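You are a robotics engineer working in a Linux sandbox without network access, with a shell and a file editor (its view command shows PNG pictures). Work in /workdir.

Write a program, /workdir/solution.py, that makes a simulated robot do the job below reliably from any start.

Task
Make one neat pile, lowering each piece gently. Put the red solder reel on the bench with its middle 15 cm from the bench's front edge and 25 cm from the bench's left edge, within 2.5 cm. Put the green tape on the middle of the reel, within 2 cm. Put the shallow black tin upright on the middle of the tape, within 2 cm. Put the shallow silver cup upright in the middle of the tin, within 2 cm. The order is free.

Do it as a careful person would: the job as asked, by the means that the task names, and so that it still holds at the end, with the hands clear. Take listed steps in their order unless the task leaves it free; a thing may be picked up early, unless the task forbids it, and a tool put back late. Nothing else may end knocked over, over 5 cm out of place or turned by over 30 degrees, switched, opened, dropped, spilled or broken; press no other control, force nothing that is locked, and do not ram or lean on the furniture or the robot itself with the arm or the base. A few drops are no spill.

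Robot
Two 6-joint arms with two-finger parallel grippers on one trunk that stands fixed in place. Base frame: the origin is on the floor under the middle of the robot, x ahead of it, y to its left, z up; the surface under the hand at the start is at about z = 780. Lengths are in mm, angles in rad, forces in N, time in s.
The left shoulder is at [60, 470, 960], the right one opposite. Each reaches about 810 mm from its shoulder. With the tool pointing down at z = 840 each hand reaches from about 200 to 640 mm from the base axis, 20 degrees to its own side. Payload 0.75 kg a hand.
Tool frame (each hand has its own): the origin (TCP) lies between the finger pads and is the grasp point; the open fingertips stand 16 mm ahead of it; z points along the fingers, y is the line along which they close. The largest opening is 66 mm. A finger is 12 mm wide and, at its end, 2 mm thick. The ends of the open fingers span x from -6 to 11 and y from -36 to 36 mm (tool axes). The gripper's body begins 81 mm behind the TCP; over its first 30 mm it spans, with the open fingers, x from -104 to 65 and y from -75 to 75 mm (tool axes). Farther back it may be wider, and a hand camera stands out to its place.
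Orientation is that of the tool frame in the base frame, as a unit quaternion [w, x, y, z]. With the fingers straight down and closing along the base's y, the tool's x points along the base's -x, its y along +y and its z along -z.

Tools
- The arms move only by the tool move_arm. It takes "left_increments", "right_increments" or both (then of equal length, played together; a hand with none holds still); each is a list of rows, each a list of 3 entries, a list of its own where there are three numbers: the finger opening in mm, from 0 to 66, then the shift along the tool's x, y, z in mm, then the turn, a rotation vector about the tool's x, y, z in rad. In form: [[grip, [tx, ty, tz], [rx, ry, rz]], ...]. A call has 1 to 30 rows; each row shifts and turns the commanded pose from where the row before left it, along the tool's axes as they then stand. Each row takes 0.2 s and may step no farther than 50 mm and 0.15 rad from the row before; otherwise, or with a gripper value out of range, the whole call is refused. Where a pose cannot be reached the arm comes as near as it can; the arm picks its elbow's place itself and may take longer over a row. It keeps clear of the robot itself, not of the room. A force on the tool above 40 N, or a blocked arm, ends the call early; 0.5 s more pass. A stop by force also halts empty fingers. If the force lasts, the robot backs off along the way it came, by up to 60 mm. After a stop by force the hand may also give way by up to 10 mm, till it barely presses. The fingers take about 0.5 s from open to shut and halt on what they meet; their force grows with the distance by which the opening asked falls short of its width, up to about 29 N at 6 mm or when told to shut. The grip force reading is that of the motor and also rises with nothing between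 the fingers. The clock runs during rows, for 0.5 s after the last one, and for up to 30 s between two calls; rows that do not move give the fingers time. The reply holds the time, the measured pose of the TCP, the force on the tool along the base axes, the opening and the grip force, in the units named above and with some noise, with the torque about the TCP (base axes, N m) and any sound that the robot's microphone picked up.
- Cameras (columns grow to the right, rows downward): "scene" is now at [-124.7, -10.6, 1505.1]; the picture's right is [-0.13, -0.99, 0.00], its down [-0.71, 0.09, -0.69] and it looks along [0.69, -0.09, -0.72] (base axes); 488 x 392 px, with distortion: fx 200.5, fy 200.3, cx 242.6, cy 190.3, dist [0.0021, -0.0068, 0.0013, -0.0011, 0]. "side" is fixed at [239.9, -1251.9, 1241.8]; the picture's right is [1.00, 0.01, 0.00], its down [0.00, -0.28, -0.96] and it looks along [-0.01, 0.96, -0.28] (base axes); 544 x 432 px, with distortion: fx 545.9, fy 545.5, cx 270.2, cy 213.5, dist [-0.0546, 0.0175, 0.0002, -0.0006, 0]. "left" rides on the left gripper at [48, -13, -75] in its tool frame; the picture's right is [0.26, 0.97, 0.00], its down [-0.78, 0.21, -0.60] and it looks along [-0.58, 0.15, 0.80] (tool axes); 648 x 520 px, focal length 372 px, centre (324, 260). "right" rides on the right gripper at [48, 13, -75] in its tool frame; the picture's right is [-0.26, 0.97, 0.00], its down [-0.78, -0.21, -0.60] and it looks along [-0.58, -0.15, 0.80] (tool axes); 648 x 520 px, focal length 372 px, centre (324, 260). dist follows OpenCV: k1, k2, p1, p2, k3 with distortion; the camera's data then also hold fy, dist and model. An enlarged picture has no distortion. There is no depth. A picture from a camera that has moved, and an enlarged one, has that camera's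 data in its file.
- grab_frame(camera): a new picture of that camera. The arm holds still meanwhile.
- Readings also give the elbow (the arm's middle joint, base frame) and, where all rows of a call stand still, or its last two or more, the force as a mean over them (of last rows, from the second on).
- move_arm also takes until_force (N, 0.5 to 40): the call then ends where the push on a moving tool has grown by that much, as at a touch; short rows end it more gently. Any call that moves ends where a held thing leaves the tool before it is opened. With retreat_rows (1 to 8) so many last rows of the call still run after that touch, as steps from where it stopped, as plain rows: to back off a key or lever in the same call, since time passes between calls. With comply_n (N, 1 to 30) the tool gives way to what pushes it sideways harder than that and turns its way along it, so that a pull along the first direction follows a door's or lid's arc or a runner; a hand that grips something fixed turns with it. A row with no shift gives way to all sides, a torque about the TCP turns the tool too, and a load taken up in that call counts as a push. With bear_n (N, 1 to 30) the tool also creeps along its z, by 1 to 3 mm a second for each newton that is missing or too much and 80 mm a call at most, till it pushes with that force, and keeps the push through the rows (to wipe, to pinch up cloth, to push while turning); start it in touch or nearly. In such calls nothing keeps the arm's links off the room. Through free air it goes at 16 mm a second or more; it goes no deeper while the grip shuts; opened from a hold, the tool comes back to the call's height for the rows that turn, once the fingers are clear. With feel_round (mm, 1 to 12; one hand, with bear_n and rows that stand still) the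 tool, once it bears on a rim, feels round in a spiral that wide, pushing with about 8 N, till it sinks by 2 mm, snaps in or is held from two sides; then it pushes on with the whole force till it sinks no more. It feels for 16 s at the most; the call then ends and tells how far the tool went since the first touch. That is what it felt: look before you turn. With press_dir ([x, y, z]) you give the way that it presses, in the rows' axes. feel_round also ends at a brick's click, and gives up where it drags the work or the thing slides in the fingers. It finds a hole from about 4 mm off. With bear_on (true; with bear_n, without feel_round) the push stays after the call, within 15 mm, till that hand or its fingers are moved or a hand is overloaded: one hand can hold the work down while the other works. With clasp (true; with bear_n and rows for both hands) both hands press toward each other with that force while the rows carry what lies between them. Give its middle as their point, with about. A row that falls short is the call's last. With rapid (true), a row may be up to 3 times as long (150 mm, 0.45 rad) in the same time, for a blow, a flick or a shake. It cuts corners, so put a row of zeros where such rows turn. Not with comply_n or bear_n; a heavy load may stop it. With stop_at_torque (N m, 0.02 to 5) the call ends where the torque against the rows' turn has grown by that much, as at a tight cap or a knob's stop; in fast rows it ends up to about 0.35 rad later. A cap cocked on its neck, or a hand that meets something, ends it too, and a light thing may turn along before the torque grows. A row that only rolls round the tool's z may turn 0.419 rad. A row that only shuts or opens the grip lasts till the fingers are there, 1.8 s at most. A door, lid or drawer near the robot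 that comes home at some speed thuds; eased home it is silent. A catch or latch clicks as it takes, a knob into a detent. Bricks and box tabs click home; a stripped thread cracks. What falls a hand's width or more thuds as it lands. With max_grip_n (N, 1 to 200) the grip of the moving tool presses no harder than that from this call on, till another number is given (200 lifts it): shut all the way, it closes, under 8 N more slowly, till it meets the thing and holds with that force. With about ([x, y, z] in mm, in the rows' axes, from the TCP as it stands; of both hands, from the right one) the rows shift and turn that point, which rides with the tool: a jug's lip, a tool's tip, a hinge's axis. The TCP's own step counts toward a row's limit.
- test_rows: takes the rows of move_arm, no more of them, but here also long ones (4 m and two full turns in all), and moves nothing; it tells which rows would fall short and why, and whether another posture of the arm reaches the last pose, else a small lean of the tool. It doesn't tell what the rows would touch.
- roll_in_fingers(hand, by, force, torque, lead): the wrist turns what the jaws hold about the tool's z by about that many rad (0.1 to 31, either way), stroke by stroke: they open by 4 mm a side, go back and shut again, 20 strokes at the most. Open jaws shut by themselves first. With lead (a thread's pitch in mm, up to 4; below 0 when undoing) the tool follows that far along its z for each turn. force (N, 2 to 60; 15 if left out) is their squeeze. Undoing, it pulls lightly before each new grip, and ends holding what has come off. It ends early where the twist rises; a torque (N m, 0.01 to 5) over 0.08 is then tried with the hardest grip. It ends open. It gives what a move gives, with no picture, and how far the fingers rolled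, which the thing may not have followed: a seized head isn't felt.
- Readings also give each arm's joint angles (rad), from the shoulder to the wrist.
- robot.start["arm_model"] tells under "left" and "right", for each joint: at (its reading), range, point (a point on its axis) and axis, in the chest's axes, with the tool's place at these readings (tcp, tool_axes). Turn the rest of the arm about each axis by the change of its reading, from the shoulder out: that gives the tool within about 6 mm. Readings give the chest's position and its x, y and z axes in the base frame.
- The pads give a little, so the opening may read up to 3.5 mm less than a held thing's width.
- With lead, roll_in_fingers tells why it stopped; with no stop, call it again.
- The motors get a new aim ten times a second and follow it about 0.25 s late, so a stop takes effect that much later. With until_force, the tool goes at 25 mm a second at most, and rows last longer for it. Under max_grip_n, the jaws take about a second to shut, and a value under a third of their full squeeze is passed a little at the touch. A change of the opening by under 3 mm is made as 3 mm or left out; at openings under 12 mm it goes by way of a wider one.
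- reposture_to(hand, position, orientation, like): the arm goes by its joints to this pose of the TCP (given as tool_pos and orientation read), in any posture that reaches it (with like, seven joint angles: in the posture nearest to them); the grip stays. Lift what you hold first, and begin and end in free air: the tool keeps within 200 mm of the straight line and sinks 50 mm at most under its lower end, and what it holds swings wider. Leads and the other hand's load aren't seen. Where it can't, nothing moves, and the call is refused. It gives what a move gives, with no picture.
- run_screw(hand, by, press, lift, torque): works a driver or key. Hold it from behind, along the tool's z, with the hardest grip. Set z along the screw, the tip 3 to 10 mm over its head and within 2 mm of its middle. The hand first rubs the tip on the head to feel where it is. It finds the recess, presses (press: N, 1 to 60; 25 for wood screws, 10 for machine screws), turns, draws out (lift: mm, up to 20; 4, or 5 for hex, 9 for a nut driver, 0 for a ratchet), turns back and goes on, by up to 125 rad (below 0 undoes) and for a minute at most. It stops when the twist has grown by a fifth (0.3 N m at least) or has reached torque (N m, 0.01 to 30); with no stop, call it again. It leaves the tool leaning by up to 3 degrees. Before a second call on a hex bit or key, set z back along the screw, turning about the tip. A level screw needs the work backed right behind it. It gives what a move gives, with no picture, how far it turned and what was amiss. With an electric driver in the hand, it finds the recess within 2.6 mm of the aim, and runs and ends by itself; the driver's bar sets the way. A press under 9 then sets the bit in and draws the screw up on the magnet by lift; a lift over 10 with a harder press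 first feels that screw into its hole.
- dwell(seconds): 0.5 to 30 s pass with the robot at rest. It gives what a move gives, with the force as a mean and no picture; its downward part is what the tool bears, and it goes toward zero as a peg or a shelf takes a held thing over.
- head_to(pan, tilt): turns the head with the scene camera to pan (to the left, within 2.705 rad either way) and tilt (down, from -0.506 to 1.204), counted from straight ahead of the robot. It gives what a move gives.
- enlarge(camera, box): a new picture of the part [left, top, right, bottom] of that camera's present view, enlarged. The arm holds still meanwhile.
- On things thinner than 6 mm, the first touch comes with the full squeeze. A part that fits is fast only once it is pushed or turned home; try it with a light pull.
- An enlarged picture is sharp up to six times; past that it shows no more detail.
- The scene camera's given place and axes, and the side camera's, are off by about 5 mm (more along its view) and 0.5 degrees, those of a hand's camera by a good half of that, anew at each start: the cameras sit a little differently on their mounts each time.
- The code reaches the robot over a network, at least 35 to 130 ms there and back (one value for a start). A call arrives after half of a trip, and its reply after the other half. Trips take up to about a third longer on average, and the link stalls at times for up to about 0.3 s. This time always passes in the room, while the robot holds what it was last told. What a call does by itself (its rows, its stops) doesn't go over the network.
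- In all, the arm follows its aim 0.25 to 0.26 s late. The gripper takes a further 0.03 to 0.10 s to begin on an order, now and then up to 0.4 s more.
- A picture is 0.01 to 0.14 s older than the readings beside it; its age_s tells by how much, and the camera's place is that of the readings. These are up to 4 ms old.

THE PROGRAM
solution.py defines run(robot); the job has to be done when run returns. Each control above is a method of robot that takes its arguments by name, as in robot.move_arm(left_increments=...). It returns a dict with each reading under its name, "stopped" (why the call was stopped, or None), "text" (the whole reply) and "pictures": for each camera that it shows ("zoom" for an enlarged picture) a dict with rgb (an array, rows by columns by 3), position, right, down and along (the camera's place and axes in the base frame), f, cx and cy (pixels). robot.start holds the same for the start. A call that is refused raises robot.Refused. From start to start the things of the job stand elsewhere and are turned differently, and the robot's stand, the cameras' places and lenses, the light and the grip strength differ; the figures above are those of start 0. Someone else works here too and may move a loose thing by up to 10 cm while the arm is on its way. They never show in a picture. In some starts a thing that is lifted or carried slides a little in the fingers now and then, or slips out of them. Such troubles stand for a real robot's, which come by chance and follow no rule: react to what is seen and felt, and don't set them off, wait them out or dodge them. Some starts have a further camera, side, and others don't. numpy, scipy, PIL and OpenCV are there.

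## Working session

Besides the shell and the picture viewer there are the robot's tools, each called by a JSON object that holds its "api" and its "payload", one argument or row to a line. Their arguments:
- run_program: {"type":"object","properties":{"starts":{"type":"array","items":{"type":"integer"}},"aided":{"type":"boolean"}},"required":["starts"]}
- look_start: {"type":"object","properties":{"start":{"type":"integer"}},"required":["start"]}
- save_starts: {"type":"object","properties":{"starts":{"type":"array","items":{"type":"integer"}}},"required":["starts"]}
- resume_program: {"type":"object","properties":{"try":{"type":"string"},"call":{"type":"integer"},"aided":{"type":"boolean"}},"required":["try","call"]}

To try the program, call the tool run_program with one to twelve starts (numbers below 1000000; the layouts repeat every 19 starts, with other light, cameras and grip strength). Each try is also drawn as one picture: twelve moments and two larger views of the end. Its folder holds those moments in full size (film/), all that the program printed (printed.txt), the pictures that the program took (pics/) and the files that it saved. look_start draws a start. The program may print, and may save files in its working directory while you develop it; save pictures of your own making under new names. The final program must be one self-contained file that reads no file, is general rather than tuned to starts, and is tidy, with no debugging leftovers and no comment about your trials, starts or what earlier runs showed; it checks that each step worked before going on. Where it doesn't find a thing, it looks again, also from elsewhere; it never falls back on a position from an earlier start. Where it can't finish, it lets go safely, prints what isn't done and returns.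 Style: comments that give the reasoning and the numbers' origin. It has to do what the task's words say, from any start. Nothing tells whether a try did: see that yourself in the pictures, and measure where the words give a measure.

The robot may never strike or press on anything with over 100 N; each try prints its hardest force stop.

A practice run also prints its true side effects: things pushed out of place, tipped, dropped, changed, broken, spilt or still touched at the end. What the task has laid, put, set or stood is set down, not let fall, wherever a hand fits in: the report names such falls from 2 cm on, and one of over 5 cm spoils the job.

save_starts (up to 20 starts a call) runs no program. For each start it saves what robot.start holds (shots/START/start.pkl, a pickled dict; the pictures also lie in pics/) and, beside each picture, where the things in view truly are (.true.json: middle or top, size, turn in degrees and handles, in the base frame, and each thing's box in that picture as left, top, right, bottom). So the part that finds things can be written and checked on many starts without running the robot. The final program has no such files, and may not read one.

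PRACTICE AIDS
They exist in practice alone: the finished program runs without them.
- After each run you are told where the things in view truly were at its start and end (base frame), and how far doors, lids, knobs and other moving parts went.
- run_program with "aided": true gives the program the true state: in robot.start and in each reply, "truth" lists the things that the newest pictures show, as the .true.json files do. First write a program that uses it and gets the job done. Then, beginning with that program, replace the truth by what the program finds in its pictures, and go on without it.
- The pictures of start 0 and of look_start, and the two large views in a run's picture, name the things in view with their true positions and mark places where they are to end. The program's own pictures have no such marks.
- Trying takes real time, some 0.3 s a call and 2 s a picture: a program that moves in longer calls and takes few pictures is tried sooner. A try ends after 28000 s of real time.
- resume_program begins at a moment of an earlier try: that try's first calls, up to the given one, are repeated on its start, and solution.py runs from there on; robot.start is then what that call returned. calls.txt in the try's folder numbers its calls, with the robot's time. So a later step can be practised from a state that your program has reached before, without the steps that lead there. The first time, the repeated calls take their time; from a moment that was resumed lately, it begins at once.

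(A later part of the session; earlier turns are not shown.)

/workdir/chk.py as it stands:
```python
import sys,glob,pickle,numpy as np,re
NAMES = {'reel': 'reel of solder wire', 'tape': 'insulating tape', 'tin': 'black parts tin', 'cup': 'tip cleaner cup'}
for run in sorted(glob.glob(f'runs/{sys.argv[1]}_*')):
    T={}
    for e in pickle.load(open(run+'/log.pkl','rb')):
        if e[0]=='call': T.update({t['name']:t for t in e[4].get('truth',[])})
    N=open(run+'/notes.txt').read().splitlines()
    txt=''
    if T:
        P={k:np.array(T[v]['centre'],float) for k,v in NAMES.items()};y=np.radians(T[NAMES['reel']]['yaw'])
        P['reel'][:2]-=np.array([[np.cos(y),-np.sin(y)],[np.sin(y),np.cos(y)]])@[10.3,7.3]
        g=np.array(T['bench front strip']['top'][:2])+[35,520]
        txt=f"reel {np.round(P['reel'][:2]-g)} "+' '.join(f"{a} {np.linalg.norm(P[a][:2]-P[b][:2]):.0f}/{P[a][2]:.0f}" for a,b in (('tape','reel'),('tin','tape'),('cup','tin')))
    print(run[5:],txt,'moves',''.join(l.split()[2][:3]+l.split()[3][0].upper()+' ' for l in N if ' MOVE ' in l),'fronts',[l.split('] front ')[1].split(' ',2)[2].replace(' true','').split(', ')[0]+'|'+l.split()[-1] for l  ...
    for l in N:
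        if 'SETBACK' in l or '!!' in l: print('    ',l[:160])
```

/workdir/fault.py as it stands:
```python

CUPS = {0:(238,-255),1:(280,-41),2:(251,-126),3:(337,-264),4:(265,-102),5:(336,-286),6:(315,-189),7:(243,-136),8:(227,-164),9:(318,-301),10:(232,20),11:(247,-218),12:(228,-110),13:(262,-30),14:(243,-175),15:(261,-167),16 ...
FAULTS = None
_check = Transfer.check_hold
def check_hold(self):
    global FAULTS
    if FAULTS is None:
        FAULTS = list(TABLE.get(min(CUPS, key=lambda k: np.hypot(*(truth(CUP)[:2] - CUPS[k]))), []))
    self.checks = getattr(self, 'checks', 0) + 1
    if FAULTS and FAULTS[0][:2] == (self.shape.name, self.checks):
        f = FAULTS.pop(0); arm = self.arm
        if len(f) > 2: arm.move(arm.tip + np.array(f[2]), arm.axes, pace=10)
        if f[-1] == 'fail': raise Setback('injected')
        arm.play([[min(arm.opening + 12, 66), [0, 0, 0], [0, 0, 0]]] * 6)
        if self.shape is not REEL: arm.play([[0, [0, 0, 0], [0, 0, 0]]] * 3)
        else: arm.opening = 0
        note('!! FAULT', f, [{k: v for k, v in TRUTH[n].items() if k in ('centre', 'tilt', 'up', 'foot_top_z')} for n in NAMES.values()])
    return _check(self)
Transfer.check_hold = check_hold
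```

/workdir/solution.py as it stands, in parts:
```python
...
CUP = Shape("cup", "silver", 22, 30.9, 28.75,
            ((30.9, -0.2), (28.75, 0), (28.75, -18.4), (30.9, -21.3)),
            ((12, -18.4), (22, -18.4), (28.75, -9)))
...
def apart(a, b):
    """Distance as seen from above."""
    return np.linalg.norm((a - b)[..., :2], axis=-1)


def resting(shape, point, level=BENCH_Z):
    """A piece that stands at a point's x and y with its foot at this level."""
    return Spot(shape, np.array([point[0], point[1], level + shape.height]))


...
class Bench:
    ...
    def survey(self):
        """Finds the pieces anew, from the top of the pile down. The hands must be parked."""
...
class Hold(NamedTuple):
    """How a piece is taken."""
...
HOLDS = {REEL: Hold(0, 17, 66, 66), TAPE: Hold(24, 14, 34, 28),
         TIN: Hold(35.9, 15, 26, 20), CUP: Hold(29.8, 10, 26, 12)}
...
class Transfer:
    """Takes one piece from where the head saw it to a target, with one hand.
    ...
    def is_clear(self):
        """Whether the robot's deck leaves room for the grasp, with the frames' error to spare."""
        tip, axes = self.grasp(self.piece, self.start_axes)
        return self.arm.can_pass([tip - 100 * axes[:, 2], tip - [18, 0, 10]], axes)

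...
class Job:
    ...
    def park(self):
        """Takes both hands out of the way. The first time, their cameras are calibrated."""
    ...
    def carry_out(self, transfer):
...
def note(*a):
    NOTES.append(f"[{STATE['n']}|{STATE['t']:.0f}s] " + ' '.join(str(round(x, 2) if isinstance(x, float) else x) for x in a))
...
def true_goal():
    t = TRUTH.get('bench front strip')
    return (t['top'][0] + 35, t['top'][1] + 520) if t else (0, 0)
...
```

{"api": "run_program", "payload": {
  "starts": [19,15,4,2,21,27],
  "aided": true
}}

```text
start 19: the program ran to its end; ended at 347 s after 251 calls; force stops 0; side effects: none; picture: runs/011_start19/film.png
truly, at the start (base frame, mm): reel of solder wire middle [356.0, 24.0, 794.0], turned 8.0 degrees; bench front strip top [315.0, -600.0, 780.0], turned -90.0 degrees; insulating tape middle [244.0, 44.0, 789.0], turned -100.0 degrees; black parts tin middle [340.0, -335.0, 791.0], turned -73.0 degrees; tip cleaner cup middle [238.0, -255.0, 791.0], turned 58.0 degrees; sponge middle [460.0, 90.0, 796.0]; pliers middle [497.0, -339.0, 788.0], turned -106.0 degrees; green penlight cell middle [490.0, -520.0, 787.0], turned -66.0 degrees; dusting brush middle [487.0, -110.0, 788.0], turned -89.0 degrees; white penlight cell middle [498.0, -582.0, 787.0], turned -138.0 degrees; flux brush middle [585.0, -350.0, 788.0], turned -77.0 degrees; cross screwdriver middle [575.0, -565.0, 795.0], turned -107.0 degrees; mug middle [625.0, 105.0, 827.0], turned 110.0 degrees; blown glass fuse middle [620.0, -50.0, 783.0], turned -50.0 degrees; glass fuse middle [616.0, -100.0, 783.0], turned -70.0 degrees; desk fan vanes middle [728.0, -400.0, 1045.0], turned to 0.0 degrees (shut 0.0, open 180.0)
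truly, at the end (base frame, mm): reel of solder wire middle [353.0, -76.0, 794.0], turned 2.0 degrees; bench front strip top [315.0, -600.0, 780.0], turned -90.0 degrees; insulating tape middle [344.0, -81.0, 817.0], turned -114.0 degrees; black parts tin middle [340.0, -79.0, 838.0], turned -49.0 degrees; tip cleaner cup middle [341.0, -79.0, 842.0], turned 109.0 degrees; green penlight cell middle [490.0, -520.0, 787.0], turned -66.0 degrees; white penlight cell middle [498.0, -582.0, 787.0], turned -138.0 degrees; pliers middle [497.0, -339.0, 788.0], turned -106.0 degrees; cross screwdriver middle [575.0, -565.0, 795.0], turned -107.0 degrees; sponge middle [460.0, 90.0, 796.0]; flux brush middle [585.0, -350.0, 788.0], turned -77.0 degrees; desk fan vanes middle [728.0, -400.0, 1045.0], turned to 0.0 degrees (shut 0.0, open 180.0); green timing board middle [530.0, -760.0, 785.0], turned -90.0 degrees; desk fan speed dial middle [700.0, -400.0, 827.0], turned to 0.0 degrees (shut 0.0, open 120.0); mug middle [625.0, 105.0, 827.0], turned 110.0 degrees
truly, parts that move: desk fan vanes turns from 0 (shut) to 180 (open) degrees: 0 at the start, 0 to 0 on the way, 0 at the end; desk fan speed dial turns from 0 (shut) to 120 (open) degrees: 0 at the start, 0 to 0 on the way, 0 at the end; top drawer chest drawer slides from 0 (shut) to 315 (open) mm: 0 at the start, 0 to 0 on the way, 0 at the end; second drawer chest drawer slides from 0 (shut) to 315 (open) mm: 0 at the start, 0 to 0 on the way, 0 at the end
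Starting over with the cup: the right arm stopped: stopped in row 12 (right hand): the held thing left the tool; the commanded pose is now the measured one.
The pile stands at its place.

start 15: the program ran to its end; ended at 454 s after 326 calls; force stops 0; side effects: none; picture: runs/011_start15/film.png
truly, at the start (base frame, mm): reel of solder wire middle [369.0, 169.0, 794.0], turned -94.0 degrees; bench front strip top [315.0, -500.0, 780.0], turned -90.0 degrees; insulating tape middle [246.0, 99.0, 789.0], turned 96.0 degrees; black parts tin middle [381.0, -142.0, 791.0], turned -109.0 degrees; tip cleaner cup middle [261.0, -167.0, 791.0], turned 19.0 degrees; sponge middle [460.0, 190.0, 796.0]; pliers middle [497.0, -239.0, 788.0], turned -106.0 degrees; mug middle [625.0, 205.0, 827.0], turned 110.0 degrees; dusting brush middle [487.0, -10.0, 788.0], turned -89.0 degrees; flux brush middle [585.0, -250.0, 788.0], turned -77.0 degrees; green penlight cell middle [490.0, -420.0, 787.0], turned -66.0 degrees; block battery middle [635.0, -115.0, 804.0], turned -55.0 degrees; blown glass fuse middle [620.0, 50.0, 783.0], turned -50.0 degrees; bulged brown capacitor middle [648.0, 94.0, 789.0], turned -130.0 degrees; ceramic fuse middle [612.0, -50.0, 783.0], turned -90.0 degrees; glass fuse middle [616.0, 0.0, 783.0], turned -70.0 degrees
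truly, at the end (base frame, mm): reel of solder wire middle [354.0, 12.0, 794.0], turned -97.0 degrees; bench front strip top [315.0, -500.0, 780.0], turned -90.0 degrees; insulating tape middle [348.0, 21.0, 817.0], turned 35.0 degrees; black parts tin middle [346.0, 22.0, 838.0], turned -94.0 degrees; tip cleaner cup middle [344.0, 23.0, 842.0], turned 60.0 degrees; white penlight cell middle [498.0, -482.0, 787.0], turned -138.0 degrees; green penlight cell middle [490.0, -420.0, 787.0], turned -66.0 degrees; sponge middle [460.0, 190.0, 796.0]; cross screwdriver middle [575.0, -465.0, 795.0], turned -107.0 degrees; green timing board middle [530.0, -660.0, 785.0], turned -90.0 degrees; pliers middle [497.0, -239.0, 788.0], turned -106.0 degrees; mug middle [625.0, 205.0, 827.0], turned 110.0 degrees; cement resistor middle [500.0, -770.0, 784.0], turned -20.0 degrees; flux brush middle [585.0, -250.0, 788.0], turned -77.0 degrees; desk fan vanes middle [728.0, -300.0, 1045.0], turned to 0.0 degrees (shut 0.0, open 180.0)
truly, parts that move: desk fan vanes turns from 0 (shut) to 180 (open) degrees: 0 at the start, 0 to 0 on the way, 0 at the end
Starting over with the tape: the reel is not where it was seen.
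Starting over with the cup: the right arm stopped: stopped in row 10 (right hand): the held thing left the tool; the commanded pose is now the measured one.
Starting over with the cup: the right arm stopped: stopped in row 6 (right hand): the held thing left the tool; the commanded pose is now the measured one.
Starting over with the cup: the right arm stopped: stopped in row 11 (right hand): the held thing left the tool; the commanded pose is now the measured one.
The pile stands at its place.

start 4: the program ran to its end; ended at 287 s after 190 calls; force stops 0; side effects: none; picture: runs/011_start4/film.png
truly, at the start (base frame, mm): reel of solder wire middle [377.0, 60.0, 794.0], turned -90.0 degrees; bench front strip top [315.0, -550.0, 780.0], turned -90.0 degrees; insulating tape middle [273.0, 115.0, 789.0], turned 52.0 degrees; black parts tin middle [370.0, -207.0, 791.0], turned 22.0 degrees; tip cleaner cup middle [265.0, -102.0, 791.0], turned 92.0 degrees; sponge middle [460.0, 140.0, 796.0]; dusting brush middle [487.0, -60.0, 788.0], turned -89.0 degrees; pliers middle [497.0, -289.0, 788.0], turned -106.0 degrees; mug middle [625.0, 155.0, 827.0], turned 110.0 degrees; blown glass fuse middle [620.0, 0.0, 783.0], turned -50.0 degrees
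truly, at the end (base frame, mm): reel of solder wire middle [356.0, -40.0, 794.0], turned -98.0 degrees; bench front strip top [315.0, -550.0, 780.0], turned -90.0 degrees; insulating tape middle [351.0, -31.0, 817.0], turned 54.0 degrees; black parts tin middle [348.0, -25.0, 838.0], turned 31.0 degrees; tip cleaner cup middle [348.0, -26.0, 842.0], turned 108.0 degrees; green penlight cell middle [490.0, -470.0, 787.0], turned -66.0 degrees; white penlight cell middle [498.0, -532.0, 787.0], turned -138.0 degrees; sponge middle [460.0, 140.0, 796.0]; cross screwdriver middle [575.0, -515.0, 795.0], turned -107.0 degrees; pliers middle [497.0, -289.0, 788.0], turned -106.0 degrees; green timing board middle [530.0, -710.0, 785.0], turned -90.0 degrees; flux brush middle [585.0, -300.0, 788.0], turned -77.0 degrees; mug middle [625.0, 155.0, 827.0], turned 110.0 degrees; desk fan vanes middle [728.0, -350.0, 1045.0], turned to 0.0 degrees (shut 0.0, open 180.0); desk fan speed dial middle [700.0, -350.0, 827.0], turned to 0.0 degrees (shut 0.0, open 120.0); cement resistor middle [500.0, -820.0, 784.0], turned -20.0 degrees
truly, parts that move: desk fan vanes turns from 0 (shut) to 180 (open) degrees: 0 at the start, 0 to 0 on the way, 0 at the end; desk fan speed dial turns from 0 (shut) to 120 (open) degrees: 0 at the start, 0 to 0 on the way, 0 at the end
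The pile stands at its place.

start 2: the program ran to its end; ended at 289 s after 197 calls; force stops 0; side effects: none; picture: runs/011_start2/film.png
truly, at the start (base frame, mm): reel of solder wire middle [377.0, 110.0, 794.0], turned -90.0 degrees; bench front strip top [315.0, -500.0, 780.0], turned -90.0 degrees; insulating tape middle [284.0, 144.0, 789.0], turned 57.0 degrees; black parts tin middle [357.0, -184.0, 791.0], turned -130.0 degrees; tip cleaner cup middle [251.0, -126.0, 791.0], turned -63.0 degrees; sponge middle [460.0, 190.0, 796.0]; pliers middle [497.0, -239.0, 788.0], turned -106.0 degrees; dusting brush middle [487.0, -10.0, 788.0], turned -89.0 degrees; flux brush middle [585.0, -250.0, 788.0], turned -77.0 degrees; mug middle [625.0, 205.0, 827.0], turned 110.0 degrees; blown glass fuse middle [620.0, 50.0, 783.0], turned -50.0 degrees; block battery middle [635.0, -115.0, 804.0], turned -55.0 degrees; glass fuse middle [616.0, 0.0, 783.0], turned -70.0 degrees; ceramic fuse middle [612.0, -50.0, 783.0], turned -90.0 degrees; bulged brown capacitor middle [648.0, 94.0, 789.0], turned -130.0 degrees; green penlight cell middle [490.0, -420.0, 787.0], turned -66.0 degrees
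truly, at the end (base frame, mm): reel of solder wire middle [352.0, 5.0, 794.0], turned -100.0 degrees; bench front strip top [315.0, -500.0, 780.0], turned -90.0 degrees; insulating tape middle [347.0, 15.0, 817.0], turned 55.0 degrees; black parts tin middle [345.0, 16.0, 838.0], turned -116.0 degrees; tip cleaner cup middle [344.0, 16.0, 842.0], turned -19.0 degrees; white penlight cell middle [498.0, -482.0, 787.0], turned -138.0 degrees; green penlight cell middle [490.0, -420.0, 787.0], turned -66.0 degrees; sponge middle [460.0, 190.0, 796.0]; cross screwdriver middle [575.0, -465.0, 795.0], turned -107.0 degrees; green timing board middle [530.0, -660.0, 785.0], turned -90.0 degrees; pliers middle [497.0, -239.0, 788.0], turned -106.0 degrees; mug middle [625.0, 205.0, 827.0], turned 110.0 degrees; cement resistor middle [500.0, -770.0, 784.0], turned -20.0 degrees; flux brush middle [585.0, -250.0, 788.0], turned -77.0 degrees; desk fan vanes middle [728.0, -300.0, 1045.0], turned to 0.0 degrees (shut 0.0, open 180.0); dusting brush middle [487.0, -10.0, 788.0], turned -89.0 degrees
truly, parts that move: desk fan vanes turns from 0 (shut) to 180 (open) degrees: 0 at the start, 0 to 0 on the way, 0 at the end; top drawer chest drawer slides from 0 (shut) to 315 (open) mm: 0 at the start, 0 to 0 on the way, 0 at the end
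The pile stands at its place.

start 21: the program ran to its end; ended at 283 s after 195 calls; force stops 0; side effects: none; picture: runs/011_start21/film.png
truly, at the start (base frame, mm): reel of solder wire middle [377.0, 110.0, 794.0], turned -90.0 degrees; bench front strip top [315.0, -500.0, 780.0], turned -90.0 degrees; insulating tape middle [284.0, 144.0, 789.0], turned 57.0 degrees; black parts tin middle [357.0, -184.0, 791.0], turned -130.0 degrees; tip cleaner cup middle [251.0, -126.0, 791.0], turned -63.0 degrees; sponge middle [460.0, 190.0, 796.0]; pliers middle [497.0, -239.0, 788.0], turned -106.0 degrees; dusting brush middle [487.0, -10.0, 788.0], turned -89.0 degrees; mug middle [625.0, 205.0, 827.0], turned 110.0 degrees; flux brush middle [585.0, -250.0, 788.0], turned -77.0 degrees; blown glass fuse middle [620.0, 50.0, 783.0], turned -50.0 degrees; bulged brown capacitor middle [648.0, 94.0, 789.0], turned -130.0 degrees; glass fuse middle [616.0, 0.0, 783.0], turned -70.0 degrees; block battery middle [635.0, -115.0, 804.0], turned -55.0 degrees; green penlight cell middle [490.0, -420.0, 787.0], turned -66.0 degrees; dark blue capacitor middle [642.0, -6.0, 788.0], turned 25.0 degrees
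truly, at the end (base frame, mm): reel of solder wire middle [356.0, 5.0, 794.0], turned -100.0 degrees; bench front strip top [315.0, -500.0, 780.0], turned -90.0 degrees; insulating tape middle [352.0, 14.0, 817.0], turned 57.0 degrees; black parts tin middle [349.0, 16.0, 838.0], turned -117.0 degrees; tip cleaner cup middle [350.0, 16.0, 842.0], turned -19.0 degrees; white penlight cell middle [498.0, -482.0, 787.0], turned -138.0 degrees; green penlight cell middle [490.0, -420.0, 787.0], turned -66.0 degrees; sponge middle [460.0, 190.0, 796.0]; cross screwdriver middle [575.0, -465.0, 795.0], turned -107.0 degrees; green timing board middle [530.0, -660.0, 785.0], turned -90.0 degrees; pliers middle [497.0, -239.0, 788.0], turned -106.0 degrees; mug middle [625.0, 205.0, 827.0], turned 110.0 degrees; cement resistor middle [500.0, -770.0, 784.0], turned -20.0 degrees; flux brush middle [585.0, -250.0, 788.0], turned -77.0 degrees; desk fan vanes middle [728.0, -300.0, 1045.0], turned to 0.0 degrees (shut 0.0, open 180.0); dusting brush middle [487.0, -10.0, 788.0], turned -89.0 degrees
truly, parts that move: desk fan vanes turns from 0 (shut) to 180 (open) degrees: 0 at the start, 0 to 0 on the way, 0 at the end; top drawer chest drawer slides from 0 (shut) to 315 (open) mm: 0 at the start, 0 to 0 on the way, 0 at the end
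The pile stands at its place.

start 27: the program ran to its end; ended at 304 s after 198 calls; force stops 0; side effects: none; picture: runs/011_start27/film.png
truly, at the start (base frame, mm): reel of solder wire middle [377.0, 60.0, 794.0], turned -90.0 degrees; bench front strip top [315.0, -550.0, 780.0], turned -90.0 degrees; insulating tape middle [235.0, 3.0, 789.0], turned -93.0 degrees; black parts tin middle [344.0, -287.0, 791.0], turned -24.0 degrees; tip cleaner cup middle [227.0, -164.0, 791.0], turned 95.0 degrees; dusting brush middle [487.0, -60.0, 788.0], turned -89.0 degrees; sponge middle [460.0, 140.0, 796.0]; pliers middle [497.0, -289.0, 788.0], turned -106.0 degrees; blown glass fuse middle [620.0, 0.0, 783.0], turned -50.0 degrees; glass fuse middle [616.0, -50.0, 783.0], turned -70.0 degrees; ceramic fuse middle [612.0, -100.0, 783.0], turned -90.0 degrees; mug middle [625.0, 155.0, 827.0], turned 110.0 degrees; bulged brown capacitor middle [648.0, 44.0, 789.0], turned -130.0 degrees; dark blue capacitor middle [642.0, -56.0, 788.0], turned 25.0 degrees; small blue capacitor middle [657.0, -25.0, 786.0], turned -30.0 degrees; big black capacitor middle [652.0, -94.0, 791.0], turned -70.0 degrees
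truly, at the end (base frame, mm): reel of solder wire middle [351.0, -42.0, 794.0], turned -99.0 degrees; bench front strip top [315.0, -550.0, 780.0], turned -90.0 degrees; insulating tape middle [345.0, -29.0, 817.0], turned -39.0 degrees; black parts tin middle [341.0, -24.0, 838.0], turned -2.0 degrees; tip cleaner cup middle [341.0, -25.0, 842.0], turned 162.0 degrees; green penlight cell middle [490.0, -470.0, 787.0], turned -66.0 degrees; white penlight cell middle [498.0, -532.0, 787.0], turned -138.0 degrees; sponge middle [460.0, 140.0, 796.0]; cross screwdriver middle [575.0, -515.0, 795.0], turned -107.0 degrees; pliers middle [497.0, -289.0, 788.0], turned -106.0 degrees; green timing board middle [530.0, -710.0, 785.0], turned -90.0 degrees; flux brush middle [585.0, -300.0, 788.0], turned -77.0 degrees; mug middle [625.0, 155.0, 827.0], turned 110.0 degrees; desk fan vanes middle [728.0, -350.0, 1045.0], turned to 0.0 degrees (shut 0.0, open 180.0); desk fan speed dial middle [700.0, -350.0, 827.0], turned to 0.0 degrees (shut 0.0, open 120.0)
truly, parts that move: desk fan vanes turns from 0 (shut) to 180 (open) degrees: 0 at the start, 0 to 0 on the way, 0 at the end; desk fan speed dial turns from 0 (shut) to 120 (open) degrees: 0 at the start, 0 to 0 on the way, 0 at the end; top drawer chest drawer slides from 0 (shut) to 315 (open) mm: 0 at the start, 0 to 0 on the way, 0 at the end; second drawer chest drawer slides from 0 (shut) to 315 (open) mm: 0 at the start, 0 to 0 on the way, 0 at the end
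The pile stands at its place.
```

```bash
cd /workdir && python3 chk.py 011; awk '/MOVE cup/{p=1} p' runs/011_start15/notes.txt | cut -c1-190 | grep -v settle | grep -v survey | head -70
```

```text
011_start15 reel [-2.  3.] tape 2/817 tin 2/838 cup 2/842 moves reeL tapL reeR tapL tinR cupR cupR cupR cupR  fronts ['(49|46.0', '(65|61.0', '(51|46.0']
     [73|107s] SETBACK the reel is not where it was seen true [246.  99. 780.]
     [219|306s] !! stopped in row 10 (right hand): the held thing left the tool; the commanded pose is now the measured one {}
     [219|306s] SETBACK the right arm stopped: stopped in row 10 (right hand): the held thing left the tool; the commanded pose is now the measured one true [ 275. -
     [246|345s] !! stopped in row 6 (right hand): the held thing left the tool; the commanded pose is now the measured one {}
     [246|345s] SETBACK the right arm stopped: stopped in row 6 (right hand): the held thing left the tool; the commanded pose is now the measured one true [ 273. -1
     [277|388s] !! stopped in row 11 (right hand): the held thing left the tool; the commanded pose is now the measured one {}
     [277|388s] SETBACK the right arm stopped: stopped in row 11 (right hand): the held thing left the tool; the commanded pose is now the measured one true [285. -9
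011_start19 reel [-7. -4.] tape 3/817 tin 4/838 cup 1/842 moves reeR tapR tinR cupR cupR  fronts ['(44|38.0', '(42|44.0', '(45|38.0', '(51|44.0']
     [196|275s] !! stopped in row 12 (right hand): the held thing left the tool; the commanded pose is now the measured one {}
     [196|275s] SETBACK the right arm stopped: stopped in row 12 (right hand): the held thing left the tool; the commanded pose is now the measured one true [ 271. -
011_start2 reel [-3. -4.] tape 1/817 tin 2/838 cup 1/842 moves reeL tapL tinR cupR  fronts ['(54|51.0', '(89|84.0', '(42|51.0', '(91|84.0']
011_start21 reel [ 1. -4.] tape 3/817 tin 4/838 cup 1/842 moves reeL tapL tinR cupR  fronts ['(55|51.0', '(89|84.0', '(45|51.0', '(83|84.0']
011_start27 reel [-5. -1.] tape 2/817 tin 6/838 cup 1/842 moves reeL tapR tinR cupR  fronts ['(34|27.0', '(47|35.0', '(34|27.0']
011_start4 reel [0. 1.] tape 2/817 tin 7/838 cup 1/842 moves reeL tapL tinR cupR  fronts ['(61|65.0', '(75|73.0', '(68|65.0']
[202|276s] MOVE cup right swivel -0.8 lean 0.1 side -1 cost 9.4 rank 3 to [342.8  20.9 830.5]
[204|285s]   sight tin [ 0.8  5.9 -1.1] tilt 0.1 fit 0.69
[206|287s]   sight tin [ 0.3 -0.1 -0.4] tilt 0.6 fit 0.65
[208|291s]   sight cup [ 3.4  4.9 -0.5] tilt 1.8 fit 0.73
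[210|293s]   sight cup [1.5 0.9 1.2] tilt 0.7 fit 0.62
[212|295s]   sight cup [ 0.5 -0.4  0.1] tilt 0.2 fit 0.66
[214|298s]   sight cup [ 0.2  0.  -0.4] tilt 0.4 fit 0.71
[214|298s]   at grasp [  1.9 -29.1   5.9] offset [ 2.9  4.4 -0.5]
[216|301s]   shut 3.0 [  1.6 -29.8   5.9]
[218|302s]   held [  2.4 -29.5   5.8] [ -5.3  -0.1 -57.1] 3.0 fit 0.76 true [ 259. -167.  796.]
[219|306s] !! stopped in row 10 (right hand): the held thing left the tool; the commanded pose is now the measured one {}
[219|306s] SETBACK the right arm stopped: stopped in row 10 (right hand): the held thing left the tool; the commanded pose is now the measured one true [ 275. -126.  780.]
[230|317s] MOVE cup right swivel -0.4 lean 0.1 side -1 cost 8.2 rank 1 to [343.9  21.1 830.5]
[232|326s]   sight tin [-0.1  6.4 -0.5] tilt 0.6 fit 0.67
[234|329s]   sight tin [ 0.5 -0.2 -0.2] tilt 0.6 fit 0.65
[236|332s]   sight cup [3.6 5.  0.6] tilt 1.8 fit 0.69
[238|334s]   sight cup [0.5 1.  0.2] tilt 0.6 fit 0.65
[241|338s]   sight cup [0.5 0.1 0.1] tilt 0.2 fit 0.69
[243|340s]   sight cup [ 0.4 -0.   0.3] tilt 0.5 fit 0.74
[243|340s]   at grasp [  2.1 -30.6   6.5] offset [2.8 4.3 0.1]
[245|343s]   shut 2.7 [  2.7 -29.8   6.1]
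[246|345s] !! stopped in row 6 (right hand): the held thing left the tool; the commanded pose is now the measured one {}
[246|345s] SETBACK the right arm stopped: stopped in row 6 (right hand): the held thing left the tool; the commanded pose is now the measured one true [ 273. -126.  780.]
[258|355s] MOVE cup right swivel -0.8 lean 0.1 side -1 cost 9.4 rank 3 to [343.9  21.1 830.5]
[260|364s]   sight tin [-1.7  5.5 -1. ] tilt 0.6 fit 0.67
[262|366s]   sight tin [ 0.2 -0.5 -0.3] tilt 0.7 fit 0.67
[264|370s]   sight cup [ 3.4  5.5 -0.6] tilt 2.1 fit 0.74
[266|373s]   sight cup [1.2 0.5 1.2] tilt 0.7 fit 0.62
[269|376s]   sight cup [ 0.9 -0.7  0. ] tilt 0.2 fit 0.65
[272|380s]   sight cup [0.2 0.5 0.2] tilt 0.5 fit 0.71
[272|380s]   at grasp [  2.7 -30.    7.3] offset [ 2.4  4.9 -0.4]
[274|382s]   shut 3.0 [  2.2 -29.8   7.2]
[276|384s]   held [  1.5 -29.2   7. ] [ -5.5   1.2 -57. ] 3.0 fit 0.73 true [ 273. -126.  793.]
[277|388s] !! stopped in row 11 (right hand): the held thing left the tool; the commanded pose is now the measured one {}
[277|388s] SETBACK the right arm stopped: stopped in row 11 (right hand): the held thing left the tool; the commanded pose is now the measured one true [285. -97. 780.]
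[287|398s] MOVE cup right swivel 0.0 lean 0.1 side -1 cost 7.0 rank 0 to [343.9  21.1 830.5]
[289|407s]   sight tin [ 0.6  6.8 -0.6] tilt 0.7 fit 0.69
[291|409s]   sight tin [-0.  -0.1  0. ] tilt 0.6 fit 0.64
[293|412s]   sight cup [ 3.4  5.6 -1. ] tilt 2.4 fit 0.66
[295|415s]   sight cup [0.5 1.4 2. ] tilt 0.9 fit 0.65
[297|417s]   sight cup [0.4 0.3 0.2] tilt 0.4 fit 0.73
[299|419s]   sight cup [ 0.   0.3 -0.1] tilt 0.7 fit 0.75
[299|419s]   at grasp [  2.8 -29.9   7.4] offset [ 2.4  4.5 -0. ]
[301|422s]   shut 3.0 [  2.3 -29.8   7.4]
[304|425s]   held [  2.1 -29.3   7.3] [ -5.4   1.  -57. ] 3.0 fit 0.74 true [284. -98. 795.]
[308|432s]   held [  3.2 -29.4  11.6] [ -2.8  -0.1 -57.2] 2.2 fit 0.83 true [345.  23. 859.]
[308|432s]   miss [  0.8  -0.4 -12.6] 0.47 true [  1.   0. -32.]
[310|435s]   held [  3.1 -29.4  13.5] [ -2.9  -0.6 -57.2] 2.2 fit 0.8 true [345.  23. 852.]
[310|435s]   miss [ 0.4 -0.1 -3.7] 0.52 true [  1.   0. -25.]
[312|438s]   lower 7.26 [0.3 0.1 6.6] true [346.  23. 837.]
[314|439s]   lower 4.76 [-0.5 -0.6  2.8] true [345.  22. 833.]
[316|440s]   lower 2.26 [ 0.1 -0.3  1.6] true [345.  23. 832.]
[318|441s]   lower -0.24 [-0.6  1.1  0.1] true [345.  24. 831.]
[322|445s]   let go 12.2 [-0.5 -1.  10.8] 0.57 0.79 true [344.  23. 831.]
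[326|453s] cpu 60.91
```

```bash
cd /workdir && awk '/MOVE cup/{p=1} p' runs/011_start19/notes.txt | cut -c1-190 | grep -v settle | grep -v survey | head -40; cat slides.py; python3 slides.py 011 | head -60
```

```text
[179|244s] MOVE cup right swivel -0.8 lean 0.0 side -1 cost 7.4 rank 4 to [330.7 -80.7 830.5]
[181|253s]   sight tin [13.6 -0.8 -0.8] tilt 0.3 fit 0.61
[183|255s]   sight tin [ 0.4  0.2 -0.7] tilt 0.5 fit 0.73
[185|259s]   sight cup [14.7 -2.  -0.8] tilt 1.5 fit 0.76
[187|261s]   sight cup [0.8 1.1 1.2] tilt 1.0 fit 0.68
[189|263s]   sight cup [ 0.5  0.1 -0.1] tilt 0.3 fit 0.73
[191|266s]   sight cup [-0.  -0.2 -0.1] tilt 0.3 fit 0.77
[191|266s]   at grasp [  3.  -30.7   6. ] offset [14.1 -1.7 -0.7]
[193|268s]   shut 2.6 [  3.  -29.8   6. ]
[195|270s]   held [  2.9 -29.3   6.2] [ -0.1   0.4 -57.3] 2.6 fit 0.78 true [ 237. -254.  795.]
[196|275s] !! stopped in row 12 (right hand): the held thing left the tool; the commanded pose is now the measured one {}
[196|275s] SETBACK the right arm stopped: stopped in row 12 (right hand): the held thing left the tool; the commanded pose is now the measured one true [ 271. -198.  780.]
[207|285s] MOVE cup right swivel -0.4 lean 0.0 side -1 cost 6.2 rank 1 to [330.7 -80.7 830.5]
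[209|293s]   sight tin [13.8 -0.6 -0.3] tilt 0.4 fit 0.6
[211|295s]   sight tin [ 0.6  0.3 -1.1] tilt 0.5 fit 0.73
[213|298s]   sight cup [14.2 -1.5 -0.6] tilt 0.7 fit 0.64
[215|301s]   sight cup [0.6 0.2 0.2] tilt 0.7 fit 0.69
[217|303s]   sight cup [ 0.4  0.3 -0.5] tilt 0.1 fit 0.74
[219|305s]   sight cup [ 0.1  0.2 -0. ] tilt 0.1 fit 0.77
[219|305s]   at grasp [  1.5 -27.7   5.9] offset [14.2 -1.1 -1. ]
[221|308s]   shut 2.9 [  1.6 -29.8   5.7]
[223|310s]   held [  3.1 -29.2   6.1] [  0.2   0.4 -57.3] 2.9 fit 0.8 true [ 269. -200.  794.]
[227|319s]   held [  3.  -28.9   5.8] [  0.    0.6 -57.3] 2.9 fit 0.85 true [341. -80. 865.]
[227|319s]   miss [  0.3   0.3 -16.5] 0.52 true [  1.   0. -38.]
[232|325s]   held [  3.2 -28.7   5.8] [ -0.2   0.5 -57.3] 2.9 fit 0.83 true [342. -80. 853.]
[232|325s]   miss [-0.2  0.4 -4.3] 0.53 true [  0.   0. -26.]
[234|327s]   lower 14.47 [-0.1  1.3 17.8] true [342. -78. 849.]
[236|329s]   lower 11.97 [-0.9  1.9 14.9] true [341. -78. 846.]
[238|331s]   lower 9.47 [-1.   1.  11.6] true [341. -79. 842.]
[240|332s]   lower 6.97 [-0.2  1.1 10.5] true [342. -79. 841.]
[242|334s]   lower 4.47 [-0.3  1.4  6.9] true [341. -78. 837.]
[246|339s]   let go 11.8 [-0.7 -1.6  8.8] 0.46 0.67 true [341. -79. 831.]
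[251|346s] cpu 50.32
import glob,re,sys,numpy as np
for f in sorted(glob.glob('runs/*/notes.txt')):
    if f[5:8]<sys.argv[1]: continue
    cur=None;out=[]
    for l in open(f):
        if ' MOVE ' in l: cur=[l.split()[2]];out.append(cur)
        m=re.search(r'\|(\d+)s\]\s+(shut \S+|held) \[\s*(\S+)\s+(\S+)\s+(\S+?)\s*\]',l)
        if m and cur: cur.append((int(m[1]),float(m[5])))
        if '!!' in l and cur: cur.append((int(re.search(r'\|(\d+)s',l)[1]),99))
    for c in out:
        z=[x[1] for x in c[1:]]
        if z and max(z)-min(z)>3.4: print(f[5:-10],c[0],' '.join(f'{t-c[1][0]}s:{v}' for t,v in c[1:]))
011_start15 cup 0s:5.9 1s:5.8 5s:99
011_start15 cup 0s:6.1 2s:99
011_start15 cup 0s:7.2 2s:7.0 6s:99
011_start15 cup 0s:7.4 3s:7.3 10s:11.6 13s:13.5
011_start19 cup 0s:6.0 2s:6.2 7s:99
011_start2 tin 0s:1.0 2s:2.5 10s:6.4
```

```bash
cd /workdir && cat mkprobe.py build.py dev.py && cat p1.py | head -40
```

```text
import sys,glob
s=''.join(l for f in sorted(glob.glob('src/*.py')) for l in open(f) if '#DEV' not in l)
open('solution.py','w').write(s+open(sys.argv[1]).read())
import sys,glob
s=''.join(open(f).read() for f in sorted(glob.glob('src/*.py')))
if 'final' in sys.argv: s=''.join(l for l in s.splitlines(True) if '#DEV' not in l)
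else: s+=open('dev.py').read()
if 'fault' in sys.argv: s+='TABLE = '+sys.argv[-1]+'\n'+open('fault.py').read()
open('solution.py','w').write(s);compile(s,'solution.py','exec');print(len(s.splitlines()),'lines')


# ---- development wrapper
import pickle, time, traceback
np.set_printoptions(suppress=True, linewidth=200, precision=1)
LOG, TRUTH, NOTES = [], {}, []
NAMES = {'reel': 'reel of solder wire', 'tape': 'insulating tape', 'tin': 'black parts tin', 'cup': 'tip cleaner cup'}
STATE = {'n': 0, 't': 0}
def note(*a):
    NOTES.append(f"[{STATE['n']}|{STATE['t']:.0f}s] " + ' '.join(str(round(x, 2) if isinstance(x, float) else x) for x in a))
def truth(shape):
    t = TRUTH.get(NAMES[shape.name])
    if t is None: return np.zeros(3)
    c = np.array(t['centre'], float); c[2] = t['foot_top_z'][0]
    if shape is REEL: c -= turn([0, 0, np.radians(t['yaw'])]) @ [10.3, 7.3, 0]
    return c
def tilt(s): return round(float(np.degrees(np.arccos(min(1, s.axis[2])))), 1)
def true_goal():
    t = TRUTH.get('bench front strip')
    return (t['top'][0] + 35, t['top'][1] + 520) if t else (0, 0)
class Spy:
    def __init__(s, robot):
        s.robot = robot; s.start = robot.start; s.Refused = robot.Refused
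        TRUTH.update({t['name']: t for t in robot.start.get('truth', [])})
    def __getattr__(s, name):
        def call(**kw):
            r = getattr(s.robot, name)(**kw)
            STATE['n'] += 1; STATE['t'] = r.get('t', STATE['t'])
            TRUTH.update({t['name']: t for t in r.get('truth', [])})
            LOG.append(('call', STATE['n'], name, kw, {k: v for k, v in r.items() if k != 'pictures'}))
            if r.get('stopped') or 'sound' in r.get('text', '') or 'heard' in r.get('text', ''): note('!!', r.get('stopped'), {k: v for k, v in r.items() if 'sound' in k or 'heard' in k})
            return r
        return call
_find, _run, _edge = find, run, straight_edges
def pack(v):
    return dict(png=cv2.imencode('.png', v.rgb.astype(np.uint8))[1], free=cv2.imencode('.png', (v.free * 255).astype(np.uint8))[1], position=v.position.copy(), axes=v.axes.copy(), f=v.f, centre=v.centre)
def plain(s): return s and (s.shape.name, s.top.copy(), s.axis.copy())
def find(view, spot, *a, **k):
    r = _find(view, spot, *a, **k)
    score = r and r.fit
    LOG.append(('find', STATE['n'], pack(view), plain(spot), a, k, plain(r), score))
    return r
def straight_edges(view, *a):
    r = _edge(view, *a); LOG.append(('edge', STATE['n'], pack(view), a, [tuple(x) for x in r])); return r
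def run(robot):
    t0 = time.process_time()
    try: _run(Spy(robot))
    except Exception: print(traceback.format_exc()[-900:])
    note('cpu', time.process_time() - t0)
    open('notes.txt', 'w').write('\n'.join(NOTES) + '\n')
    pickle.dump(LOG, open('log.pkl', 'wb'))

def run(robot):
    np.set_printoptions(suppress=True,precision=1)
    arm=Arm(robot,'right');arm.move(*PARKS['right'])
    def test(tip,axes):
        rows=[];p,R=arm.aim
        for t in (tip+100*UP,tip):
            t=t-axes@TIP;rows.append([26,((t-p)@R).tolist(),rotvec(R.T@axes).tolist()]);p,R=t,axes
        return robot.test_rows(right_increments=rows)
    print(test(np.array([204,-145,790.]),hand_axes(1.07)))
    ok=test(np.array([304,-145,790.]),hand_axes(1.07));print(ok)
    f=open('map.txt','w')
    for z,lean in((790,0),(815,0),(790,.3),(790,-.2)):
      for h in (-.6,0,.5,1.07,1.57,2.1):
        lo,hi=170,298
        while hi-lo>4:
            m=(lo+hi)/2
            if test(np.array([m,-145,z]),hand_axes(h,lean))['text']==ok['text']: hi=m
            else: lo=m
        print(z,lean,h,hi,file=f)
    f.close()
```

```bash
cd /workdir && cat > p2.py <<'EOF'

def _run(robot):
    job = Job(robot); job.park(); job.bench.survey()
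    job.goal = np.array([*true_goal(), 780.])
    home = job.bench.spots[CUP].top.copy()
    for i in range(8):
        depth = (10, 15)[i % 2]
        HOLDS[CUP] = Hold(29.8, depth, 26, 12)
        try:
            job.park(); job.bench.survey()
            piece = job.bench.spots[CUP]
            to = max((home, job.goal + [-30, 0, 0]), key=lambda p: apart(p, piece.top))
            target = resting(CUP, to)
            ways = [Transfer(job.bench, arm, piece, target, None, sw, lean, side) for arm in job.arms for sw in np.arange(-3, 4) * .4 for lean in np.arange(6) * .1 for side in (-1, 1)]
            way = next(w for w in sorted((w for w in ways if w.reaches), key=lambda w: w.cost) if w.is_clear())
            note('MOVE', 'cup', way.arm.side, 'depth', depth)
            job.carry_out(way)
        except Setback as e:
            note('SETBACK', e)
EOF
python3 build.py && cat p2.py >> solution.py
```

```text
1250 lines
```

{"api": "run_program", "payload": {
  "starts": [15,19,4],
  "aided": true
}}

```text
start 15: the program ran to its end; ended at 382 s after 330 calls; force stops 0; side effects: none; picture: runs/012_start15/film.png
truly, at the start (base frame, mm): reel of solder wire middle [369.0, 169.0, 794.0], turned -94.0 degrees; bench front strip top [315.0, -500.0, 780.0], turned -90.0 degrees; insulating tape middle [246.0, 99.0, 789.0], turned 96.0 degrees; black parts tin middle [381.0, -142.0, 791.0], turned -109.0 degrees; tip cleaner cup middle [261.0, -167.0, 791.0], turned 19.0 degrees; sponge middle [460.0, 190.0, 796.0]; pliers middle [497.0, -239.0, 788.0], turned -106.0 degrees; mug middle [625.0, 205.0, 827.0], turned 110.0 degrees; dusting brush middle [487.0, -10.0, 788.0], turned -89.0 degrees; flux brush middle [585.0, -250.0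, 788.0], turned -77.0 degrees; green penlight cell middle [490.0, -420.0, 787.0], turned -66.0 degrees; block battery middle [635.0, -115.0, 804.0], turned -55.0 degrees; blown glass fuse middle [620.0, 50.0, 783.0], turned -50.0 degrees; bulged brown capacitor middle [648.0, 94.0, 789.0], turned -130.0 degrees; ceramic fuse middle [612.0, -50.0, 783.0], turned -90.0 degrees; glass fuse middle [616.0, 0.0, 783.0], turned -70.0 degrees
truly, at the end (base frame, mm): reel of solder wire middle [369.0, 169.0, 794.0], turned -94.0 degrees; bench front strip top [315.0, -500.0, 780.0], turned -90.0 degrees; insulating tape middle [246.0, 99.0, 789.0], turned 96.0 degrees; black parts tin middle [381.0, -142.0, 791.0], turned -109.0 degrees; tip cleaner cup middle [326.0, 21.0, 791.0], turned 140.0 degrees; dusting brush middle [487.0, -10.0, 788.0], turned -89.0 degrees; sponge middle [460.0, 190.0, 796.0]; glass fuse middle [616.0, 0.0, 783.0], turned -70.0 degrees; blown glass fuse middle [620.0, 50.0, 783.0], turned -50.0 degrees; ceramic fuse middle [612.0, -50.0, 783.0], turned -90.0 degrees; pliers middle [497.0, -239.0, 788.0], turned -106.0 degrees; dark blue capacitor middle [642.0, -6.0, 788.0], turned 25.0 degrees; bulged brown capacitor middle [648.0, 94.0, 789.0], turned -130.0 degrees; small blue capacitor middle [657.0, 25.0, 786.0], turned -30.0 degrees; big black capacitor middle [652.0, -44.0, 791.0], turned -70.0 degrees; mug middle [625.0, 205.0, 827.0], turned 110.0 degrees
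truly, parts that move: desk fan vanes turns from 0 (shut) to 180 (open) degrees: 0 at the start, 0 to 0 on the way, 0 at the end
Starting over with the cup: the right arm stopped: stopped in row 10 (right hand): the held thing left the tool; the commanded pose is now the measured one.
Starting over with the cup: the cup is not where it was seen.

start 19: the program ran to its end; ended at 351 s after 324 calls; force stops 0; side effects: none; picture: runs/012_start19/film.png
truly, at the start (base frame, mm): reel of solder wire middle [356.0, 24.0, 794.0], turned 8.0 degrees; bench front strip top [315.0, -600.0, 780.0], turned -90.0 degrees; insulating tape middle [244.0, 44.0, 789.0], turned -100.0 degrees; black parts tin middle [340.0, -335.0, 791.0], turned -73.0 degrees; tip cleaner cup middle [238.0, -255.0, 791.0], turned 58.0 degrees; sponge middle [460.0, 90.0, 796.0]; pliers middle [497.0, -339.0, 788.0], turned -106.0 degrees; green penlight cell middle [490.0, -520.0, 787.0], turned -66.0 degrees; dusting brush middle [487.0, -110.0, 788.0], turned -89.0 degrees; white penlight cell middle [498.0, -582.0, 787.0], turned -138.0 degrees; flux brush middle [585.0, -350.0, 788.0], turned -77.0 degrees; cross screwdriver middle [575.0, -565.0, 795.0], turned -107.0 degrees; mug middle [625.0, 105.0, 827.0], turned 110.0 degrees; blown glass fuse middle [620.0, -50.0, 783.0], turned -50.0 degrees; glass fuse middle [616.0, -100.0, 783.0], turned -70.0 degrees; desk fan vanes middle [728.0, -400.0, 1045.0], turned to 0.0 degrees (shut 0.0, open 180.0)
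truly, at the end (base frame, mm): reel of solder wire middle [356.0, 24.0, 794.0], turned 8.0 degrees; bench front strip top [315.0, -600.0, 780.0], turned -90.0 degrees; insulating tape middle [244.0, 44.0, 789.0], turned -100.0 degrees; black parts tin middle [340.0, -335.0, 791.0], turned -73.0 degrees; tip cleaner cup middle [238.0, -253.0, 791.0], turned 144.0 degrees; pliers middle [497.0, -339.0, 788.0], turned -106.0 degrees; dusting brush middle [487.0, -110.0, 788.0], turned -89.0 degrees; sponge middle [460.0, 90.0, 796.0]; top drawer chest drawer middle [388.0, -100.0, 537.0], slid to 0.0 (shut 0.0, open 315.0); flux brush middle [585.0, -350.0, 788.0], turned -77.0 degrees; green penlight cell middle [490.0, -520.0, 787.0], turned -66.0 degrees; ceramic fuse middle [612.0, -150.0, 783.0], turned -90.0 degrees; block battery middle [635.0, -215.0, 804.0], turned -55.0 degrees; glass fuse middle [616.0, -100.0, 783.0], turned -70.0 degrees; mug middle [625.0, 105.0, 827.0], turned 110.0 degrees; blown glass fuse middle [620.0, -50.0, 783.0], turned -50.0 degrees
truly, parts that move: desk fan vanes turns from 0 (shut) to 180 (open) degrees: 0 at the start, 0 to 0 on the way, 0 at the end; desk fan speed dial turns from 0 (shut) to 120 (open) degrees: 0 at the start, 0 to 0 on the way, 0 at the end; top drawer chest drawer slides from 0 (shut) to 315 (open) mm: 0 at the start, 0 to 0 on the way, 0 at the end; second drawer chest drawer slides from 0 (shut) to 315 (open) mm: 0 at the start, 0 to 0 on the way, 0 at the end
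Starting over with the cup: the cup is not where it was seen.
Starting over with the cup: the right arm stopped: stopped in row 6 (right hand): the held thing left the tool; the commanded pose is now the measured one.

start 4: the program ran to its end; ended at 406 s after 359 calls; force stops 0; side effects: none; picture: runs/012_start4/film.png
truly, at the start (base frame, mm): reel of solder wire middle [377.0, 60.0, 794.0], turned -90.0 degrees; bench front strip top [315.0, -550.0, 780.0], turned -90.0 degrees; insulating tape middle [273.0, 115.0, 789.0], turned 52.0 degrees; black parts tin middle [370.0, -207.0, 791.0], turned 22.0 degrees; tip cleaner cup middle [265.0, -102.0, 791.0], turned 92.0 degrees; sponge middle [460.0, 140.0, 796.0]; dusting brush middle [487.0, -60.0, 788.0], turned -89.0 degrees; pliers middle [497.0, -289.0, 788.0], turned -106.0 degrees; mug middle [625.0, 155.0, 827.0], turned 110.0 degrees; blown glass fuse middle [620.0, 0.0, 783.0], turned -50.0 degrees
truly, at the end (base frame, mm): reel of solder wire middle [377.0, 60.0, 794.0], turned -90.0 degrees; bench front strip top [315.0, -550.0, 780.0], turned -90.0 degrees; insulating tape middle [273.0, 115.0, 789.0], turned 52.0 degrees; black parts tin middle [370.0, -207.0, 791.0], turned 22.0 degrees; tip cleaner cup middle [264.0, -101.0, 791.0], turned 169.0 degrees; dusting brush middle [487.0, -60.0, 788.0], turned -89.0 degrees; sponge middle [460.0, 140.0, 796.0]; pliers middle [497.0, -289.0, 788.0], turned -106.0 degrees; ceramic fuse middle [612.0, -100.0, 783.0], turned -90.0 degrees; glass fuse middle [616.0, -50.0, 783.0], turned -70.0 degrees; blown glass fuse middle [620.0, 0.0, 783.0], turned -50.0 degrees; mug middle [625.0, 155.0, 827.0], turned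 110.0 degrees; flux brush middle [585.0, -300.0, 788.0], turned -77.0 degrees; block battery middle [635.0, -165.0, 804.0], turned -55.0 degrees; dark blue capacitor middle [642.0, -56.0, 788.0], turned 25.0 degrees; big black capacitor middle [652.0, -94.0, 791.0], turned -70.0 degrees
truly, parts that move: desk fan vanes turns from 0 (shut) to 180 (open) degrees: 0 at the start, 0 to 0 on the way, 0 at the end; desk fan speed dial turns from 0 (shut) to 120 (open) degrees: 0 at the start, 0 to 0 on the way, 0 at the end
```

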